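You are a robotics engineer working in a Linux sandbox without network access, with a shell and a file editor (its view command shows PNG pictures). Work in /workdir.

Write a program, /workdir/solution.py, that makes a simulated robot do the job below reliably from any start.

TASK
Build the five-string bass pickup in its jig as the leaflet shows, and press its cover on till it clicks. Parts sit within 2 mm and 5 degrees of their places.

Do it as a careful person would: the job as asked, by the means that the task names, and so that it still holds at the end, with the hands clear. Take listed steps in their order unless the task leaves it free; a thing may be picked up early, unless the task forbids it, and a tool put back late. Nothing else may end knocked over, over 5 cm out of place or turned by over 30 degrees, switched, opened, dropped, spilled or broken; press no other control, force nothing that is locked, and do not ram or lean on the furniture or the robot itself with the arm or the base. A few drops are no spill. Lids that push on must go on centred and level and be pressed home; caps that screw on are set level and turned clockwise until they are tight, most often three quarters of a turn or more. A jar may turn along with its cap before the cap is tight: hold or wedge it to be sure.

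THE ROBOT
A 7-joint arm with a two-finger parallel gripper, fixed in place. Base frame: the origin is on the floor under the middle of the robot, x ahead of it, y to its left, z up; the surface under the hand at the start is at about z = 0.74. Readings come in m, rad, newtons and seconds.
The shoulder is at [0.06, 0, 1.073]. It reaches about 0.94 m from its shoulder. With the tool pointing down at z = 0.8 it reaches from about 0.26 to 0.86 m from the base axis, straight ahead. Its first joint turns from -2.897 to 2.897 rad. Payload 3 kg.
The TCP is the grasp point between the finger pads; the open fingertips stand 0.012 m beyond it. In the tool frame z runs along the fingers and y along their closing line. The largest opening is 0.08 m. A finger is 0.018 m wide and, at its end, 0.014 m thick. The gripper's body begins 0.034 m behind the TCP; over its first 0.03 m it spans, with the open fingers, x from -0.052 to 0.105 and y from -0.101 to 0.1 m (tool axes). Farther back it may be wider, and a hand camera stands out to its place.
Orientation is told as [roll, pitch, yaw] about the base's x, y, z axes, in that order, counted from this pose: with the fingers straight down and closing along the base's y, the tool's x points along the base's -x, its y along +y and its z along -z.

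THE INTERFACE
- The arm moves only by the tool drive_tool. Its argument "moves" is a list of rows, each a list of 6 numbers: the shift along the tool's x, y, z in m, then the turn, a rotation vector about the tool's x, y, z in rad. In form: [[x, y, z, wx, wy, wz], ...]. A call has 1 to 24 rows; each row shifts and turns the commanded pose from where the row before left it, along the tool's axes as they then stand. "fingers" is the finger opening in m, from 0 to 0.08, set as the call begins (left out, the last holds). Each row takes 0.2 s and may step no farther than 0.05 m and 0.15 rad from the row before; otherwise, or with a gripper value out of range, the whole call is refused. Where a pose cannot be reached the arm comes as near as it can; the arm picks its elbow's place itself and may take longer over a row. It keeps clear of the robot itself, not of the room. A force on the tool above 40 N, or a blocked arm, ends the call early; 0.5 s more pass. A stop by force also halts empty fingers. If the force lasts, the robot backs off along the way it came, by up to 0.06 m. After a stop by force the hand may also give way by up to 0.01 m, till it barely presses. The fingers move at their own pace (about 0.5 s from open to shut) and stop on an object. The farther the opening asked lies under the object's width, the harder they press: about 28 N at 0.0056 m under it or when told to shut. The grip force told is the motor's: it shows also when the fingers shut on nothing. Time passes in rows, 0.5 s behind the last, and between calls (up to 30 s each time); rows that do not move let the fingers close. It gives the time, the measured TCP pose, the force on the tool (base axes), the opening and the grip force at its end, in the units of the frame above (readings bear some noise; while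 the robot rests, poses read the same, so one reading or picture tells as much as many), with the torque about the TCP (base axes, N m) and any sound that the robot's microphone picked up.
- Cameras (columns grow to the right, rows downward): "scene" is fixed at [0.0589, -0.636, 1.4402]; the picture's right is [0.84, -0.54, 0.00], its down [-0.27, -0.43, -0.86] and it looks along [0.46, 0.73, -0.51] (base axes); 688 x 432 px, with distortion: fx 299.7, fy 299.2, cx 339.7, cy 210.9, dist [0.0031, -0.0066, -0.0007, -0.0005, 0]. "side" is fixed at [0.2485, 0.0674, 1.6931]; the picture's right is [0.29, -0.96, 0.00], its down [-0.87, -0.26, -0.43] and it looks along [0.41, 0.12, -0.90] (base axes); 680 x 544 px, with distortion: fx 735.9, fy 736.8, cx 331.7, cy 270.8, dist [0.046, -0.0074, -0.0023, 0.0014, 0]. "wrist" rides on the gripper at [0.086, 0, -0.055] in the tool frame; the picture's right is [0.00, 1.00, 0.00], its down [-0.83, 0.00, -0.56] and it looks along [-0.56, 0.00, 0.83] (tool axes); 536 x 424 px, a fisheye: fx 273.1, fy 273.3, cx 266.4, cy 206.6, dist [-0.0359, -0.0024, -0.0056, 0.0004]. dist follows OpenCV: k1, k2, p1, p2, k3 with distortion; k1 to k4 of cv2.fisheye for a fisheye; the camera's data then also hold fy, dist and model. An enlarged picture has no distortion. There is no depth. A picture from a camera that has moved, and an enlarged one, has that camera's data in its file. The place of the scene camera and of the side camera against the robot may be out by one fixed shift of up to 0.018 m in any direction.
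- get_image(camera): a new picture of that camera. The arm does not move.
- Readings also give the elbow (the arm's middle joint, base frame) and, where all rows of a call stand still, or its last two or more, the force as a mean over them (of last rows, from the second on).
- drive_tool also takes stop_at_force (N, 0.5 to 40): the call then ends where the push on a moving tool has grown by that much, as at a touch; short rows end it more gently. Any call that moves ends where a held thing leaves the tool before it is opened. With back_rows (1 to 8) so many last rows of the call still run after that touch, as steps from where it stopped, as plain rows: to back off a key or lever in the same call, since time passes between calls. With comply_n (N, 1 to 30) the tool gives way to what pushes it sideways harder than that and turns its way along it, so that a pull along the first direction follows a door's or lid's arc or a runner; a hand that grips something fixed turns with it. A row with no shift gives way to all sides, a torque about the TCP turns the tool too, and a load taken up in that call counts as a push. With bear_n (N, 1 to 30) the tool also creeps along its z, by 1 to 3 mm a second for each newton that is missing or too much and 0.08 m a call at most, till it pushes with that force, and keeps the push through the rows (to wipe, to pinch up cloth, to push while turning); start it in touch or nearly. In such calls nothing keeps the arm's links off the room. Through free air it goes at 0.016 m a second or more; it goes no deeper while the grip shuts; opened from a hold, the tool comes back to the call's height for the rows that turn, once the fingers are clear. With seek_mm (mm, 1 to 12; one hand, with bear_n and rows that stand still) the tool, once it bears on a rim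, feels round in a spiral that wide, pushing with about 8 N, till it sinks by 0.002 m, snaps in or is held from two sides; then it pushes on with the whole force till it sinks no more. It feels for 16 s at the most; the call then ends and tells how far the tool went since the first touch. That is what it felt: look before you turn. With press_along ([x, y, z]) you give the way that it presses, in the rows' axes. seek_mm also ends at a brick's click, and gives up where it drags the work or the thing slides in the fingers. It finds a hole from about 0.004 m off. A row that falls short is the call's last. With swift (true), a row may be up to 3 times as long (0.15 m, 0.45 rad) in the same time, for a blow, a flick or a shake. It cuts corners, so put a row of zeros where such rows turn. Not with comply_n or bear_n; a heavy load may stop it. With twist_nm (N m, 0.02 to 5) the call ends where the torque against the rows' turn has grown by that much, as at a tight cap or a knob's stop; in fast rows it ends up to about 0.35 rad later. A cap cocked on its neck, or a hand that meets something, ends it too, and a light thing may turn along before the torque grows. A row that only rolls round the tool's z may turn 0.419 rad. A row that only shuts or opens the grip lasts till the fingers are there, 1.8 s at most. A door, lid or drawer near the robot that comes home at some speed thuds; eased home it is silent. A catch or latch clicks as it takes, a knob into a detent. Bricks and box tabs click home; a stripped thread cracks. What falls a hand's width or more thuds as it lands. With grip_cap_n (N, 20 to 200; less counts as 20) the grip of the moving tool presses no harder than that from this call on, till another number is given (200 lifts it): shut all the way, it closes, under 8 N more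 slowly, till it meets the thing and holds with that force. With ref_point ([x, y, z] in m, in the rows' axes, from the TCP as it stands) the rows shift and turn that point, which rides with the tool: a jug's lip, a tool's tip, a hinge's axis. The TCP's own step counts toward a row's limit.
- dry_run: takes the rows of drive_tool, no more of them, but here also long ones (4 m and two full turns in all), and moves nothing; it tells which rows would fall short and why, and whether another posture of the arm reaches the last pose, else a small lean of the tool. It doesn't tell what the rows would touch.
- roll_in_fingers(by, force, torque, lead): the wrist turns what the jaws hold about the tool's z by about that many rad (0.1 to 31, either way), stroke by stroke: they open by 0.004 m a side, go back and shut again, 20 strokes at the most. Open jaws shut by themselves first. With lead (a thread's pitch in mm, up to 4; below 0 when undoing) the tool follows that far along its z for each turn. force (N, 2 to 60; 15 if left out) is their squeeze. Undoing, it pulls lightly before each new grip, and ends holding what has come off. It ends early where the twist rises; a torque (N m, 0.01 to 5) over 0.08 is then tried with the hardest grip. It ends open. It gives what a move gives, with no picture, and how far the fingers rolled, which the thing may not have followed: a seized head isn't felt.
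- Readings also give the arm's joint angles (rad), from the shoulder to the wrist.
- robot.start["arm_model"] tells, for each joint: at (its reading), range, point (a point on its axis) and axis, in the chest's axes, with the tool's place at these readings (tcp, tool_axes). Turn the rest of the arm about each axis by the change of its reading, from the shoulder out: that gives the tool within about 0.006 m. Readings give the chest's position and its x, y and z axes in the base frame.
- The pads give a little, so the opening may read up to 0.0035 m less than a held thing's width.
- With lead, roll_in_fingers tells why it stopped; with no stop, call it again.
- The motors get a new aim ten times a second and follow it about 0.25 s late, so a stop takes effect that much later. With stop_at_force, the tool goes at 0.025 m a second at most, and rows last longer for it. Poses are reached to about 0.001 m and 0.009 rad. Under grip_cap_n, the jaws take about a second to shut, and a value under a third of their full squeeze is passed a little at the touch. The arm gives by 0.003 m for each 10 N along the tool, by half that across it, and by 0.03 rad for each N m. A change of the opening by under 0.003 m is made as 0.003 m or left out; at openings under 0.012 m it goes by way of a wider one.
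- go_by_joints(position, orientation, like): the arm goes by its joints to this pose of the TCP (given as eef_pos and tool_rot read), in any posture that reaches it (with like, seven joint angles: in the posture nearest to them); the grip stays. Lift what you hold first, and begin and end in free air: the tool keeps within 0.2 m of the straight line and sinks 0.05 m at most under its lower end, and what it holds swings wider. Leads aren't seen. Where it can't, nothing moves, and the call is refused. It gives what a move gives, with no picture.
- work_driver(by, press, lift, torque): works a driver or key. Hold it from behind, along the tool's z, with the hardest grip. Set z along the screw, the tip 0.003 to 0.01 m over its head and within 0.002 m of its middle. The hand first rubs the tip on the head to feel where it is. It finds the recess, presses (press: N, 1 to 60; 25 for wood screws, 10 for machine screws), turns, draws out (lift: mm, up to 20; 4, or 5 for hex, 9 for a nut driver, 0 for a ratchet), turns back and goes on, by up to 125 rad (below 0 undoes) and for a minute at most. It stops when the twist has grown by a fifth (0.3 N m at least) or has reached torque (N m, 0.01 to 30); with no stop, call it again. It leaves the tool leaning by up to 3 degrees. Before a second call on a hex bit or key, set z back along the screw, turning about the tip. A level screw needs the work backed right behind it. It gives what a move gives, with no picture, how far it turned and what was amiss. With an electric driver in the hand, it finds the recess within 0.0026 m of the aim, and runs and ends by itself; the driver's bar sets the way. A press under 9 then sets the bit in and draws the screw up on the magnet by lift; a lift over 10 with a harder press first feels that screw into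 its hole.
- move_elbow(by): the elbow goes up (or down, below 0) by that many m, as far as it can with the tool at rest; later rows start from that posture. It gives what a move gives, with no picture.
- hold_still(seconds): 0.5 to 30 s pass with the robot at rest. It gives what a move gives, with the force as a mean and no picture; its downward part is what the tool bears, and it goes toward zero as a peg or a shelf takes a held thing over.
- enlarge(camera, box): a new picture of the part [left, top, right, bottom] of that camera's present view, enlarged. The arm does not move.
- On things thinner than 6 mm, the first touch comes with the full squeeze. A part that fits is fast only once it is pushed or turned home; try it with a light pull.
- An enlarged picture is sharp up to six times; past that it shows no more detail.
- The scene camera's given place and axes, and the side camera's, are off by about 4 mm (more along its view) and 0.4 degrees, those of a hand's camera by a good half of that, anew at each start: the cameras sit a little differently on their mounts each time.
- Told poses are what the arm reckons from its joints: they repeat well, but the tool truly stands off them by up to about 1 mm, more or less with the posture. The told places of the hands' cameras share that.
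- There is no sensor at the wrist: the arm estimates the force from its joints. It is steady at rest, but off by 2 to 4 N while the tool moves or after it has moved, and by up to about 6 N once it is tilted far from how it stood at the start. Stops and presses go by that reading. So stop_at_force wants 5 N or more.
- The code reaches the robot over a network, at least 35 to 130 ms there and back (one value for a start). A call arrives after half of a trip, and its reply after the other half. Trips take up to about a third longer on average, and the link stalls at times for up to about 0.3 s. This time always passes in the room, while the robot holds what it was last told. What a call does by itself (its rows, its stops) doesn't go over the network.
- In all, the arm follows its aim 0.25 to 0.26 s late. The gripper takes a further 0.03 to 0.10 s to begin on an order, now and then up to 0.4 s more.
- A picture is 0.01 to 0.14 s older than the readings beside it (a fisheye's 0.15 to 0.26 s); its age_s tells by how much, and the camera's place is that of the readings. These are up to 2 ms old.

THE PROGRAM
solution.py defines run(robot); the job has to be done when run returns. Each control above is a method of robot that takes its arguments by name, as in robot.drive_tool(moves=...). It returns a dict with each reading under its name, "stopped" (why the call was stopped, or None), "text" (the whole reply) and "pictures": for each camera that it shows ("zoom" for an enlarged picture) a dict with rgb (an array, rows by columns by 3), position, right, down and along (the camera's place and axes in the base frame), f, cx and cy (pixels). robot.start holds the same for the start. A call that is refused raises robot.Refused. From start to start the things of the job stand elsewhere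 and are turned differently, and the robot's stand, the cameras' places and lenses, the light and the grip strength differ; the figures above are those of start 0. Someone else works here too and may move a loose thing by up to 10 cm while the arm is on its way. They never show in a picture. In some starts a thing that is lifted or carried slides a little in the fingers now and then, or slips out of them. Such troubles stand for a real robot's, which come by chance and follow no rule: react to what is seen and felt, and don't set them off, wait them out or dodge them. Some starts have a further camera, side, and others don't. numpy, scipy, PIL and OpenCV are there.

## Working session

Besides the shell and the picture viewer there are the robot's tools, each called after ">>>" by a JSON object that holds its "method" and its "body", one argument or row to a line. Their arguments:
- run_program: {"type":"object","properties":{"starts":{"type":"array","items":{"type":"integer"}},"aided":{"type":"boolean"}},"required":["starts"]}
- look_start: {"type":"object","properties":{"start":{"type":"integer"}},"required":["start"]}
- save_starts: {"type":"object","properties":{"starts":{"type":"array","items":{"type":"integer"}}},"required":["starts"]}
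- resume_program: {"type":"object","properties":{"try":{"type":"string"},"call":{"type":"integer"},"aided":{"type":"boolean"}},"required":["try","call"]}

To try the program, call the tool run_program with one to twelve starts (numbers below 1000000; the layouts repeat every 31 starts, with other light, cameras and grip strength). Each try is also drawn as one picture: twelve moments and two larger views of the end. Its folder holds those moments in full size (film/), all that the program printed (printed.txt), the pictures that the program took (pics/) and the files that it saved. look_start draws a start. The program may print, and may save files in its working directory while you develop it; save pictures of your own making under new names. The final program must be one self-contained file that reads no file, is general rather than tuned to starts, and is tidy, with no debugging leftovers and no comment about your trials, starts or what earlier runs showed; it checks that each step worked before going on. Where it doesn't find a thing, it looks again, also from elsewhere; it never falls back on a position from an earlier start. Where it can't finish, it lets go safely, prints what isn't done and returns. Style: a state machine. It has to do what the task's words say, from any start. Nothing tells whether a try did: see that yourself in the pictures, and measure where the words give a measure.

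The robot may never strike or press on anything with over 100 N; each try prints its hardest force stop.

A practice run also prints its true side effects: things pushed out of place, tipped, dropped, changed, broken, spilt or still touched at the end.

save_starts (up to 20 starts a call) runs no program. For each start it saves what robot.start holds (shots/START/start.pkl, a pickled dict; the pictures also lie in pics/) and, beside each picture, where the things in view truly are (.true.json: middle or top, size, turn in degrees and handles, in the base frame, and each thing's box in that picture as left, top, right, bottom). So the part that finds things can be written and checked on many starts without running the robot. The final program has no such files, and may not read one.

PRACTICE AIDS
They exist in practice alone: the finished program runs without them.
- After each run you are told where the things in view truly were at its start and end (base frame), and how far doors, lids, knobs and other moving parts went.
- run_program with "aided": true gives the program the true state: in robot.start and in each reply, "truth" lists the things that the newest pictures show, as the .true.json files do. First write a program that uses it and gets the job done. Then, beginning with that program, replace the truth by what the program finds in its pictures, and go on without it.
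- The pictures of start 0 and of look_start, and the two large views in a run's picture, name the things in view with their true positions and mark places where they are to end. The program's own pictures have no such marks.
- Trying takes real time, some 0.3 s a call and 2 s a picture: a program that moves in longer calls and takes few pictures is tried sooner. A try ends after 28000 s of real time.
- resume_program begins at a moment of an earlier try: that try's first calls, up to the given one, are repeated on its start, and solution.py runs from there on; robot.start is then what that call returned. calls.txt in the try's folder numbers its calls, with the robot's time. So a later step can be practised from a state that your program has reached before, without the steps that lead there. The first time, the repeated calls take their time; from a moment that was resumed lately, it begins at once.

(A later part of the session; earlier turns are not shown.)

>>> {"method": "resume_program", "body": {
  "try": "runs/046_start286",
  "call": 472
}}

```text
start 286: the program ran to its end; ended at 1560 s after 521 calls; force stops 0; side effects: none; picture: runs/053_start286/film.png
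truly, at the start (base frame, m): brass baseplate middle [0.484, -0.217, 0.748], turned 129.0 degrees; bar magnet middle [0.47, -0.058, 0.743], turned 107.0 degrees; pickup coil middle [0.771, -0.091, 0.75], turned 157.0 degrees; bar magnet middle [0.599, -0.013, 0.758], turned -51.0 degrees; pickup coil middle [0.787, 0.013, 0.758], turned 74.0 degrees; steel pole middle [0.761, -0.216, 0.748], turned 159.0 degrees; steel pole middle [0.706, -0.524, 0.748], turned 35.0 degrees; steel pole middle [0.477, -0.579, 0.748], turned 100.0 degrees; steel pole middle [0.676, -0.321, 0.748], turned 96.0 degrees; steel pole middle [0.451, -0.412, 0.748], turned 152.0 degrees; steel pole middle [0.792, -0.476, 0.748], turned -113.0 degrees; steel pole middle [0.733, -0.246, 0.748], turned -143.0 degrees; steel pole middle [0.707, -0.197, 0.748], turned -147.0 degrees; steel pole middle [0.695, -0.163, 0.748], turned -140.0 degrees; steel pole middle [0.515, -0.346, 0.748], turned 159.0 degrees; pickup cover middle [0.734, -0.355, 0.75], turned -85.0 degrees
truly, at the end (base frame, m): brass baseplate middle [0.598, -0.24, 0.77], turned -90.0 degrees; pickup coil middle [0.609, -0.24, 0.776], turned -90.0 degrees; bar magnet middle [0.586, -0.24, 0.767], turned -90.0 degrees; pickup coil middle [0.586, -0.24, 0.776], turned 90.0 degrees; steel pole middle [0.586, -0.205, 0.778], turned 158.0 degrees; steel pole middle [0.586, -0.24, 0.778], turned 106.0 degrees; steel pole middle [0.419, -0.54, 0.748], turned 104.0 degrees; steel pole middle [0.61, -0.205, 0.778], turned 110.0 degrees; steel pole middle [0.586, -0.222, 0.778], turned -165.0 degrees; steel pole middle [0.584, -0.258, 0.786], turned -69.0 degrees; steel pole middle [0.609, -0.258, 0.778], turned -113.0 degrees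; steel pole middle [0.61, -0.223, 0.778], turned -114.0 degrees; steel pole middle [0.61, -0.24, 0.778], turned -111.0 degrees; steel pole middle [0.609, -0.276, 0.778], turned -156.0 degrees; pickup cover middle [0.734, -0.355, 0.75], turned -85.0 degrees; pole holder middle [0.573, -0.43, 0.746], turned -90.0 degrees
short [-2.861, -1.101, 1.616, 1.808, 0.806, 1.463, -1.442]
elbow State.SURVEY [-0.901, -0.353, -0.026, 2.642, -0.009, 0.85, 0.01]
T[insert c108] the pole did not go into its seat
set_down(pole) T[check c124] a pole does not sit in its place
near(pole,False) T[examine c173] the pole is not where it was seen
near(pole,False) T[examine c222] the pole is not where it was seen
elbow near(pole,False) T[examine c272] the pole is not where it was seen
near(pole,False) T[examine c321] the pole is not where it was seen
elbow near(pole,False) T[examine c371] the pole is not where it was seen
near(pole,False) T[examine c420] the pole is not where it was seen
near(pole,False) T[examine c469] the pole is not where it was seen
near(pole,False) T[examine c518] the pole is not where it was seen
calls 519 clock 1560 clicks 0
State.END
Not done: 2 x pole not fitted, 1 x cover not fitted, the cover has not clicked
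Last trouble: the pole is not where it was seen
```

```bash
cd /workdir && ls && wc -l src/*.py && cat runs/053_start286/log.txt | tail -80
```

```text
build.py
det.sh
dev
lib.py
mont.py
pics
runs
sheet.py
shots
solution.py
src
start0
tr.py
v
  208 src/a_geom.py
   91 src/b_shapes.py
  140 src/c_arm.py
  144 src/d_eye.py
  153 src/e_search.py
   73 src/f_survey.py
  236 src/g_things.py
  249 src/h_plan.py
  227 src/i_bench.py
  442 src/j_job.py
 1963 total
    pole [ 583.53 -258.91  787.34] 0.60 False toppled
== choose call313 t1219 pole
    EXAMINE None pole [ 583.53 -258.91  787.34] 0.0s
== examine call313 t1219 pole
      seen pole v102 [-0.77  0.6   2.11] 0.51 False tilt 89.5
      seen pole v103 [-0.43 -0.05 -0.04] 0.42 False tilt 90.0
      search_near None
   TROUBLE the pole is not where it was seen
== recover call321 t1246 pole
      fingers 84.0 -> 80.0 z 904.9 grip 0.1
== survey call322 t1249 pole
      fit pole v[120, 119, 111, 116] [ 0.06 -0.06 -3.04] [-0.4  -0.06 -0.  ] 0.65
    tray [665.9  -18.57 747.54] 0.73 True 
    holder [ 573.07 -430.91  746.34] 0.91 True 
    leaflet [ 911.69 -258.13  870.92] 1.00 False toppled
    cover [ 733.91 -355.88  750.54] 0.75 True 
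    pole [ 417.91 -541.6   748.54] 0.60 True 
    pole [ 583.65 -258.94  787.  ] 0.60 False toppled
== choose call362 t1295 pole
    EXAMINE None pole [ 583.65 -258.94  787.  ] 0.0s
== examine call362 t1295 pole
      EXTRA {'out of reach, approached as far as the arm can': 'row 1'} [-0.2, -2.2, 2.0] [ 599.8 -241.2  876. ]
      elbow [-1.19  0.56  0.84  2.08 -0.94  0.79 -1.27] [-0.55  0.39  0.15  2.12 -0.49  0.59 -1.54] [ 0.38 -0.12 -0.32] [ 0.08 -0.12 -0.11]
      seen pole v121 [-0.92  0.71  2.82] 0.53 False tilt 89.8
      seen pole v122 [-0.37  0.1   0.17] 0.43 False tilt 89.6
      search_near None
   TROUBLE the pole is not where it was seen
== recover call371 t1326 pole
      fingers 84.0 -> 80.0 z 905.0 grip 0.0
== survey call372 t1328 pole
      fit pole v[139, 138, 130, 135] [ 0.14 -0.19 -3.72] [-0.18  0.43 -0.  ] 0.66
    tray [666.37 -18.67 747.54] 0.68 True 
    holder [ 572.93 -431.06  746.34] 0.91 True 
    leaflet [ 911.7  -252.13  870.92] 1.00 False toppled
    cover [ 734.47 -355.92  750.54] 0.77 True 
    pole [ 418.15 -541.6   748.54] 0.65 True 
    pole [ 583.35 -258.95  786.44] 0.64 False toppled
== choose call412 t1374 pole
    EXAMINE None pole [ 583.35 -258.95  786.44] 0.0s
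== examine call412 t1374 pole
      seen pole v140 [-0.44  0.44  2.95] 0.52 False tilt 89.7
      seen pole v141 [-0.05 -0.08  0.9 ] 0.42 False tilt 89.6
      search_near None
   TROUBLE the pole is not where it was seen
== recover call420 t1402 pole
      fingers 84.0 -> 80.0 z 904.5 grip 0.0
== survey call421 t1404 pole
      fit pole v[158, 157, 149, 154] [ 0.06 -0.15 -3.71] [-0.35  0.46  0.  ] 0.68
    tray [666.19 -18.64 747.54] 0.72 True 
    holder [ 572.82 -431.24  746.34] 0.93 True 
    leaflet [ 911.7  -254.13  870.92] 1.00 False toppled
    cover [ 734.34 -356.08  750.54] 0.75 True 
    pole [ 418.04 -541.51  748.54] 0.66 True 
    pole [ 583.7  -258.99  785.99] 0.61 False toppled
== choose call461 t1451 pole
    EXAMINE None pole [ 583.7  -258.99  785.99] 0.0s
== examine call461 t1451 pole
      seen pole v159 [-0.89  0.3   2.88] 0.53 False tilt 89.4
      seen pole v160 [-0.56 -0.04  1.45] 0.41 False tilt 89.7
      search_near None
   TROUBLE the pole is not where it was seen
== recover call469 t1480 pole
      fingers 84.0 -> 80.0 z 903.7 grip 0.0
== survey call470 t1482 pole
      fit pole v[177, 176, 168, 173] [ 0.14 -0.11 -3.24] [-0.33 -0.15  0.  ] 0.64
    tray [665.97 -18.6  747.54] 0.74 True 
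    holder [ 572.95 -430.98  746.34] 0.86 True 
    leaflet [ 911.69 -253.52  870.92] 1.00 False toppled
    cover [ 734.19 -355.69  750.54] 0.76 True 
    pole [ 418.07 -541.58  748.54] 0.63 True 
    pole [ 583.8  -259.07  786.44] 0.56 False toppled
== choose call510 t1529 pole
    EXAMINE None pole [ 583.8  -259.07  786.44] 0.0s
== examine call510 t1529 pole
      seen pole v178 [-1.06  0.62  2.23] 0.49 False tilt 89.6
      seen pole v179 [-0.61  0.15  0.32] 0.41 False tilt 89.1
      search_near None
   TROUBLE the pole is not where it was seen
== recover call518 t1558 pole
== finish call518 t1558 pole
```

```bash
cd /workdir && cat src/j_job.py
```

```text
# ---------------------------------------------------------------- the job, as a state machine

State = Enum("State", "LOCATE SURVEY CHOOSE EXAMINE PICK DRAG TIP INSERT SET_DOWN CHECK PRESS RECOVER FINISH END")
# state: how the part is handled; way: the poses for that; then: the state after a pick.
Plan = namedtuple("Plan", "state part way then")

MOST_SETBACKS = 24
MOST_STEPS = 400
TABLE_DROP = 1.5 * MM
# What a fit or a plan may raise when a picture gives it nothing to work on.
RECKONING_ERRORS = (ArithmeticError, LookupError, ValueError, cv2.error)
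# Spots to look at (along and across the jig) and the reach of the search, for each survey in turn.
SURVEYS = [
    ([(a * s, b) for b, s in ((-0.16, 1), (0.0, -1), (0.15, 1)) for a in (-0.32, -0.16, 0, 0.16, 0.32)], (0.40, 0.30)),
    ([(a * s, b) for b, s in ((-0.24, 1), (-0.1, -1), (0.04, 1), (0.17, -1))
      for a in (-0.4, -0.24, -0.08, 0.08, 0.24, 0.4)], (0.5, 0.38)),
]
# Wrist twists (degrees, the best first) for two looks at a thing from different sides.
SIDES_TO_LOOK_FROM = ((-20, -50, 10, -85), (120, 90, 150, 60, 180))
# The part that each kind is lined up with.
BASES = {"magnet": "plate", "coil": "plate", "pole": "coil", "cover": "plate"}
FOOTPRINT = np.array([(a * 57, b * 30, 26) for a, b in QUADRANTS]) * MM


class Job:
    """Each state is the method of its name, which gives the next state."""

    def __init__(self, robot):
        self.arm = Arm(robot)
        self.eye = Eye(self.arm)
        self.bench = None
        self.plan = None
        self.gripped = self.held = None
        self.seat = None
        self.tried = []
        self.survey_turn = 0
        self.setbacks = []

    # ------------------------------------------------------------ moves that several states use

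    def go(self, goal, opening=None):
        body = [hand_points(0.08), hand_points(0.0)]
        if self.held is not None:
            body.append(apply(self.held, self.plan.part.shape.points[::3]))
        options = {} if opening is None else {"fingers": float(opening)}
        way = route(self.arm.pose, goal, self.bench.ground(), np.vstack(body))
        self.arm.follow(way[:4])
        self.arm.raise_elbow()
        self.arm.follow(way[4:], **options)
        self.arm.slide(goal, 20 * MM, rest=3, **options)

    def views_from_above(self, points):
        """Yields views of the points from two sides, as far as the arm can get there."""
        for twists in SIDES_TO_LOOK_FROM:
            stand = next(vantages(self.eye, points.mean(axis=0), self.bench.ground(), twists), None)
            if stand is not None:
                self.go(stand, 0.08)
                yield self.eye.look(points, 14)

    def let_go(self):
        self.held = None
        self.arm.fingers(self.plan.way.width + RELEASE)
        self.arm.slide(shift(*way_in(self.arm.pose) * 20 * MM) @ self.arm.pose, 5 * MM)

    def sight_jig(self, view, in_hand=()):
        """The jig's pose as this view shows it, and how well that agrees."""
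        blockers = [*in_hand, *blockers_of(self.bench.built.values())]
        return best_fit("jig", self.bench.jig, [view], np.repeat([1.5 * MM, 0.005], 3), 2.5 * MM, blockers)

    def sight_seat(self):
        """Looks at the held part and at its seat. Gives the jig's pose as that seat bears it out."""
        bench, part = self.bench, self.plan.part
        corners = apply(self.arm.pose @ self.held, part.shape.corners)
        view = self.eye.look(np.vstack([corners, apply(bench.jig, FOOTPRINT)]), 12)
        T, agreement = fit_in_hand(part.kind, self.gripped, view)
        if agreement < 0.35:
            raise Trouble(f"the {part.kind} does not show in the fingers")
        self.held, in_hand = inverse(view.tool) @ T, [(part.shape, T)]
        jig, agreement = self.sight_jig(view, in_hand)
        if part.kind in BASES:
            base = bench.built[BASES[part.kind], self.seat // len(HOLES)]
            move = jig @ inverse(bench.jig)
            others = [(t.shape, move @ t.T) for t in [bench.frame, *bench.built.values()] if t is not base]
            spread = [0.6 * MM, 0.6 * MM, 0.2 * MM, 0.002, 0.002, 0.01]
            T, base_agreement = best_fit(base.kind, move @ base.T, [view], spread, 1.2 * MM, in_hand + others)
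            if base_agreement > 0.25:
                return T @ inverse(base.T) @ bench.jig
        if agreement < 0.3:
            raise Trouble(f"the seat for the {part.kind} does not show")
        return jig

    def line_up(self, target):
        """Holds the part at the target and looks, till two looks agree on how it sits in the fingers.

        Gives the move by which the seat is off its known pose."""
        part = self.plan.part
        for _ in range(4):
            tool, corners = target @ inverse(self.held), apply(self.held, part.shape.corners)
            if lean_of(tool) > SEAT_LEAN:
                break
            self.arm.slide(tool, rest=3)
            jig = self.sight_seat()
            if norm(apply(self.held, part.shape.corners) - corners).max() < 2 * MM:
                return jig @ inverse(self.bench.jig)
        raise Trouble(f"the {part.kind} has shifted in the fingers")

    def centre(self, target):
        """Brings the held part to the target. What the arm's coarse steps leave is made up by a slight tilt."""
        arm, part = self.arm, self.plan.part
        play = HANDLING[part.kind].play * MM
        foot = part.shape.corners[part.shape.corners[:, 2] < 0.1 * MM]
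        for attempt in range(8):
            T = arm.pose @ self.held
            misses = apply(target, foot) - apply(T, foot)
            if norm(misses[:, :2]).max() < play * (1 + attempt / 8):
                return
            miss, lever = misses.mean(axis=0) * [1, 1, 0], T[:3, 3] - arm.pose[:3, 3]
            if part.kind == "pole" and norm(miss) < 0.8 * MM:
                tilt = turn(np.cross(lever, miss) / norm(lever) ** 2)
                arm.slide(pose(arm.pose[:3, 3], (tilt @ arm.pose)[:3, :3]), rest=3)
            else:
                arm.slide(target @ inverse(self.held), rest=3)

    # ------------------------------------------------------------ the states

    def locate(self):
        rough = find_jig(self.arm, self.eye)
        jig = calibrate(self.eye, rough, calibration_views(self.arm, self.eye, rough))
        if jig is None:
            raise Trouble("the views of the jig do not agree")
        self.bench = Bench(jig)
        return State.SURVEY

    def survey(self):
        spots, reach = SURVEYS[self.survey_turn % len(SURVEYS)]
        views = []
        for stand in survey_stands(self.eye, self.bench.jig, spots):
            if views:
                self.arm.travel(stand)
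            else:
                self.go(stand, 0.08)
            views.append(self.eye.enlarge([151, 92, 381, 290]))
        if self.bench.built:
            views += self.views_from_above(self.bench.frame.corners)
        has_grown = self.bench.note_poles_in_holes(views)
        self.bench.take_stock(views, *reach)
        return State.CHECK if has_grown else State.CHOOSE

    def choose(self):
        bench, kind = self.bench, self.bench.next_kind()
        if kind is None:
            return State.FINISH
        wanted = [thing for thing in bench.loose if thing.kind == kind]
        if not wanted:
            self.survey_turn += 1
            raise Trouble(f"no {kind} was found")
        self.plan = next(plans(bench, wanted, self.tried), None)
        if self.plan is None:
            self.tried.clear()
            self.survey_turn += 1
            raise Trouble(f"no {kind} can be reached")
        return self.plan.state if self.plan.part.close_views else State.EXAMINE

    def examine(self):
        bench, part = self.bench, self.plan.part
        views, seen = [], part
        for view in self.views_from_above(part.corners):
            views.append(view)
            seen = seen_again(part, seen.T, views, bench)
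            if part.on_table and seen.on_table and seen.agreement > 0.55:
                break
        if views and seen.agreement < 0.5:
            seen = bench.search_near(part, views) or seen
        if not views or not bench.is_borne_out(seen):
            bench.empty_places.append((part.kind, part.middle))
            raise Trouble(f"the {part.kind} is not where it was seen")
        bench.loose.remove(part)
        for index in bench.free_seats(part.kind):
            if bench.is_at_seat(part.kind, index, seen.T, views) and bench.is_down(part.kind, index, seen.T):
                bench.build(part.kind, index)
                return State.CHECK
        seen.close_views = views
        bench.loose.append(seen)
        return State.CHOOSE

    def pick(self):
        arm, part, grasp = self.arm, self.plan.part, self.plan.way
        up = way_in(grasp.tool)
        rise = part.corners[:, 2].max() - apply(grasp.tool, Z * FINGERTIP)[2] + 12 * MM
        self.go(shift(*up * rise) @ grasp.tool, grasp.opening)
        tool = self.follow_part(part) @ grasp.tool
        arm.settle(shift(*up * rise) @ tool)
        skims = part.on_table and apply(tool, hand_points(grasp.width))[:, 2].min() < self.bench.table + 1.5 * MM
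        touched = arm.feel(shift(*-up * 4 * MM * skims) @ tool)
        too_high = (arm.pose - tool)[:3, 3] @ up
        if touched and too_high > 2 * MM:
            self.tried.append(tool)
            raise Trouble(f"the fingers met something on their way to the {part.kind}")
        if too_high < -0.6 * MM and not skims:
            arm.slide(shift(*up * MM) @ arm.pose, rest=3)
        arm.fingers(0)
        if not -4.5 * MM < arm.opening - grasp.width < 2 * MM:
            self.tried.append(tool)
            arm.fingers(grasp.opening)
            raise Trouble(f"the fingers did not get the {part.kind}")
        self.gripped = self.held = shift(difference(arm.pose, tool)[0]) @ grasp.held
        self.bench.loose.remove(part)
        arm.slide(shift(*up * 15 * MM) @ arm.pose, 4 * MM, rest=0)
        return self.plan.then

    def follow_part(self, part):
        """Looks at the part from just above it, and gives the move by which it is off its known pose."""
        view = self.eye.look(part.corners, 14)
        others = blockers_of(self.bench.near(part.middle, without=part))
        spread = spread_of(part.kind, 2 * MM, 0.03)
        if part.on_table:
            upright = np.abs(part.T[2, :3])
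            spread *= np.r_[1 - 0.75 * upright, 0.03 + upright]
        T, agreement = best_fit(part.kind, part.T, [view], spread, 3 * MM, others)
        if agreement < 0.3:
            raise Trouble(f"the {part.kind} has been moved")
        if not part.on_table:
            T, _ = best_fit(part.kind, T, [*part.close_views, view], spread, 1.5 * MM, others)
        return T @ inverse(part.T)

    def insert(self):
        arm, bench, kind = self.arm, self.bench, self.plan.part.kind
        handling, self.seat = HANDLING[kind], bench.free_seats(kind)[0]
        ground, width = bench.ground(), self.plan.way.width

        def placing_now():
            return best_placing(self.held, width, bench.seat_goals(kind), ground, (handling.drop + 1) * MM, SEAT_LEAN)

        def over(goal, height):
            return shift(z=(handling.entry + height) * MM) @ goal

        arm.clicks = 0
        placing = placing_now()
        if placing is not None:
            self.go(over(placing.goal, 10) @ inverse(self.held))
            self.sight_seat()
            placing = placing_now()
        if placing is None:
            return State.SET_DOWN
        if norm(difference(arm.pose @ self.held, placing.goal)[3:]) > 0.5:
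            self.go(over(placing.goal, 10) @ inverse(self.held))
        for offset in ((0, 0), (0, 0), (0.6, 0), (-0.6, 0), (0, 0.6), (0, -0.6)):
            goal = self.line_up(over(placing.goal, 3)) @ placing.goal @ shift(*np.multiply(offset, MM))
            self.centre(over(goal, 3))
            height = (arm.pose @ self.held)[2, 3] - goal[2, 3]
            arm.feel(shift(z=placing.drop - height - 3 * MM) @ arm.pose)
            height = (arm.pose @ self.held)[2, 3] - goal[2, 3]
            if height < (handling.entry + placing.drop / MM) / 2 * MM:
                if placing.drop > 0:
                    arm.rise(1 * MM)
                bench.build(kind, self.seat)
                self.let_go()
                if kind == "cover":
                    return State.PRESS
                return State.CHOOSE if kind == "pole" and bench.free_seats(kind) else State.CHECK
            arm.rise(3 * MM)
        raise Trouble(f"the {kind} did not go into its seat")

    def set_down(self):
        """If the part was meant for its seat, the work is checked next: something there may be in the way."""
        arm, bench, part = self.arm, self.bench, self.plan.part
        ground, width = bench.ground(), self.plan.way.width
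        placings = (best_placing(self.held, width, bench.table_goals(part, ground, attitudes), ground, drop)
                    for drop in (TABLE_DROP, 15 * MM) for attitudes in ways_to_rest(part))
        placing = next(filter(None, placings), None)
        if placing is None:
            raise Trouble(f"there is no place to put the {part.kind}")
        self.go(shift(z=25 * MM) @ placing.tool)
        arm.feel(shift(z=-8 * MM) @ placing.tool)
        T = settle_on_table(part.shape, arm.pose @ self.held, bench.table)
        self.let_go()
        bench.loose.append(Thing(part.kind, canonical(part.kind, T), on_table=True))
        return State.CHECK if self.plan.then is State.INSERT and bench.built else State.CHOOSE

    def drag(self):
        arm, part = self.arm, self.plan.part
        tool, opening, path = self.plan.way
        self.tried.append(tool)
        self.go(shift(z=25 * MM) @ tool, opening)
        self.follow_part(part)
        if not arm.feel(shift(z=-5 * MM) @ tool):
            raise Trouble(f"the {part.kind} was not felt")
        arm.rub(path, 3 * MM, 7)
        arm.rise(20 * MM)
        self.bench.loose[self.bench.loose.index(part)] = Thing(part.kind, shift(*path[-1]) @ part.T)
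        return State.SURVEY

    def tip(self):
        """Strokes the part over in stages, and stops as it falls: more could stand it up again."""
        arm, part = self.arm, self.plan.part
        tool, opening, stroke = self.plan.way
        self.tried.append(tool)
        self.go(shift(z=18 * MM) @ tool, opening)
        tool = self.follow_part(part) @ tool
        arm.settle(shift(z=18 * MM) @ tool)
        if not arm.feel(shift(z=-5 * MM) @ tool):
            raise Trouble(f"the {part.kind} was not felt")
        brink = arm.pose[2, 3] - 0.2 * np.ptp(part.corners[:, 2])
        for _ in range(7):
            if arm.pose[2, 3] > brink:
                arm.rub([stroke / 7], 1 * MM, 8)
        arm.rise(20 * MM)
        return State.SURVEY

    def check(self):
        """Looks at the uppermost layer of the pickup from two sides."""
        bench, kind = self.bench, self.bench.last_kind()
        views = list(self.views_from_above(bench.frame.corners))
        for view in views:
            view.tool = bench.jig @ inverse(self.sight_jig(view)[0]) @ view.tool
        for index in [index for other, index in bench.built if other == kind]:
            thing, T = bench.built[kind, index], bench.sight_at_seat(kind, index, views)
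            is_home = T is not None and (thing.felt_home or bench.is_down(kind, index, T))
            if self.arm.clicks if kind == "cover" else is_home:
                continue
            if T is not None and thing.presses < 2:
                self.seat = index
                return State.PRESS
            del bench.built[kind, index]
            bench.refuted.add((kind, index))
            raise Trouble(f"a {kind} does not sit in its place")
        return State.CHOOSE

    def press(self):
        arm, kind = self.arm, self.bench.last_kind()
        thing = self.bench.built[kind, self.seat]
        ways = presses(thing, self.bench.ground(without=thing))
        if not ways:
            raise Trouble(f"there is no room to press on the {kind}")
        tool, opening = ways[0]
        self.go(shift(z=(HANDLING[kind].entry + 8) * MM) @ tool, opening)
        arm.settle(shift(z=(HANDLING[kind].entry + 8) * MM) @ tool)
        arm.feel(shift(z=-4 * MM) @ tool)
        thing.presses, thing.felt_home = thing.presses + 1, arm.pose[2, 3] < tool[2, 3] + 1.2 * MM
        for force in (28, 33):
            if kind == "cover" and not arm.clicks:
                arm.feel(shift(z=-20 * MM) @ tool, force=force)
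        arm.rise(20 * MM)
        return State.CHECK

    def recover(self):
        if len(self.setbacks) > MOST_SETBACKS:
            return State.FINISH
        if self.bench is None:
            return State.LOCATE
        if self.held is not None:
            self.arm.fingers(0)
        if self.held is None or self.arm.opening < 3 * MM:
            self.held = None
            self.arm.fingers(self.arm.opening + RELEASE)
        if self.arm.upper_arm_twist > 1.4:
            self.go(from_polar([0.4, to_polar(self.arm.pose)[1], TABLE_GUESS + 0.26, 0, 0, 0]))
            self.arm.unwind()
        return State.SURVEY if self.held is None else State.SET_DOWN

    def finish(self):
        if self.held is not None:
            self.arm.feel(shift(z=self.bench.table - self.arm.pose[2, 3]) @ self.arm.pose)
            self.let_go()
        self.arm.rise(max(TABLE_GUESS + 0.16 - self.arm.pose[2, 3], 0.01), 20 * MM)
        return State.END

    def report(self):
        missing = {kind: len(self.bench.free_seats(kind) if self.bench else SEATS[kind]) for kind in SEATS}
        undone = [f"{count} x {kind} not fitted" for kind, count in missing.items() if count]
        if undone or not self.arm.clicks:
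            print("Not done:", ", ".join([*undone, "the cover has not clicked"]))
            print("Last trouble:", self.setbacks[-1] if self.setbacks else "too many steps")
        else:
            print("The pickup is built and its cover has clicked home.")


def ways_to_rest(part):
    """Sets of attitudes in which the part may be put on the table, the most useful first.

    A lying pole is best let go at a tilt from which it settles upright."""
    if not is_toppled(part):
        return [[resting(part.shape)]]
    if is_on_its_side(part):
        return [[resting(part.shape, roll=90)]]
    standing = [[resting(part.shape, pitch=end + side * tilt) for end in (0, 180) for side in (1, -1)]
                for tilt in (13, 17)]
    return standing + [[resting(part.shape, pitch=pitch) for pitch in (90, -90)]]


def plans(bench, wanted, tried):
    """Yields ways to get on with one of the wanted parts, the most direct first."""
    def carry(part, ground, goals, drop, then):
        grasp = best_grasp(part, goals, ground, drop, SEAT_LEAN if then is State.INSERT else np.inf, tried)
        if grasp:
            yield Plan(State.PICK, part, grasp, then)

    def aside(part):
        ground = bench.ground(without=part)
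        if is_on_its_side(part) and part.on_table:
            for way in sorted(tipping_ways(part, ground), key=lambda way: is_among(way[0], tried)):
                yield Plan(State.TIP, part, way, None)
        for attitudes in ways_to_rest(part):
            yield from carry(part, ground, bench.table_goals(part, ground, attitudes), TABLE_DROP, State.SET_DOWN)
        ways = presses(part, ground) if part.kind != "pole" else []
        for tool, opening in [way for way in ways if not is_among(way[0], tried)][:6]:
            path = drag_path(part, tool, opening, ground)
            if path is not None:
                yield Plan(State.DRAG, part, (tool, opening, path), None)

    strays = [thing for thing in bench.loose if bench.is_on_work(thing)]
    parts = sorted(map(bench.uppermost, strays or wanted),
                   key=lambda part: (not part.close_views, norm(part.middle - bench.jig[:3, 3])))
    for part in parts:
        if part in wanted and not is_toppled(part) and all(stray is part for stray in strays):
            drop = HANDLING[part.kind].drop * MM
            yield from carry(part, bench.ground(without=part), bench.seat_goals(part.kind), drop, State.INSERT)
    for part in parts:
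        if not part.close_views:
            yield Plan(State.EXAMINE, part, None, None)
        yield from aside(part)
    for other in bench.loose:
        if other not in parts and any(gap_between(other, part) < 30 * MM for part in parts):
            yield from aside(other)


def run(robot):
    job = Job(robot)
    state = State.LOCATE
    for step in itertools.count():
        if step == MOST_STEPS:
            state = State.FINISH
        try:
            state = getattr(job, state.name.lower())()
        except (Trouble, robot.Refused, *RECKONING_ERRORS) as trouble:
            job.setbacks.append(str(trouble))
            state = State.END if state is State.FINISH else State.RECOVER
        if state is State.END:
            break
    job.report()
```

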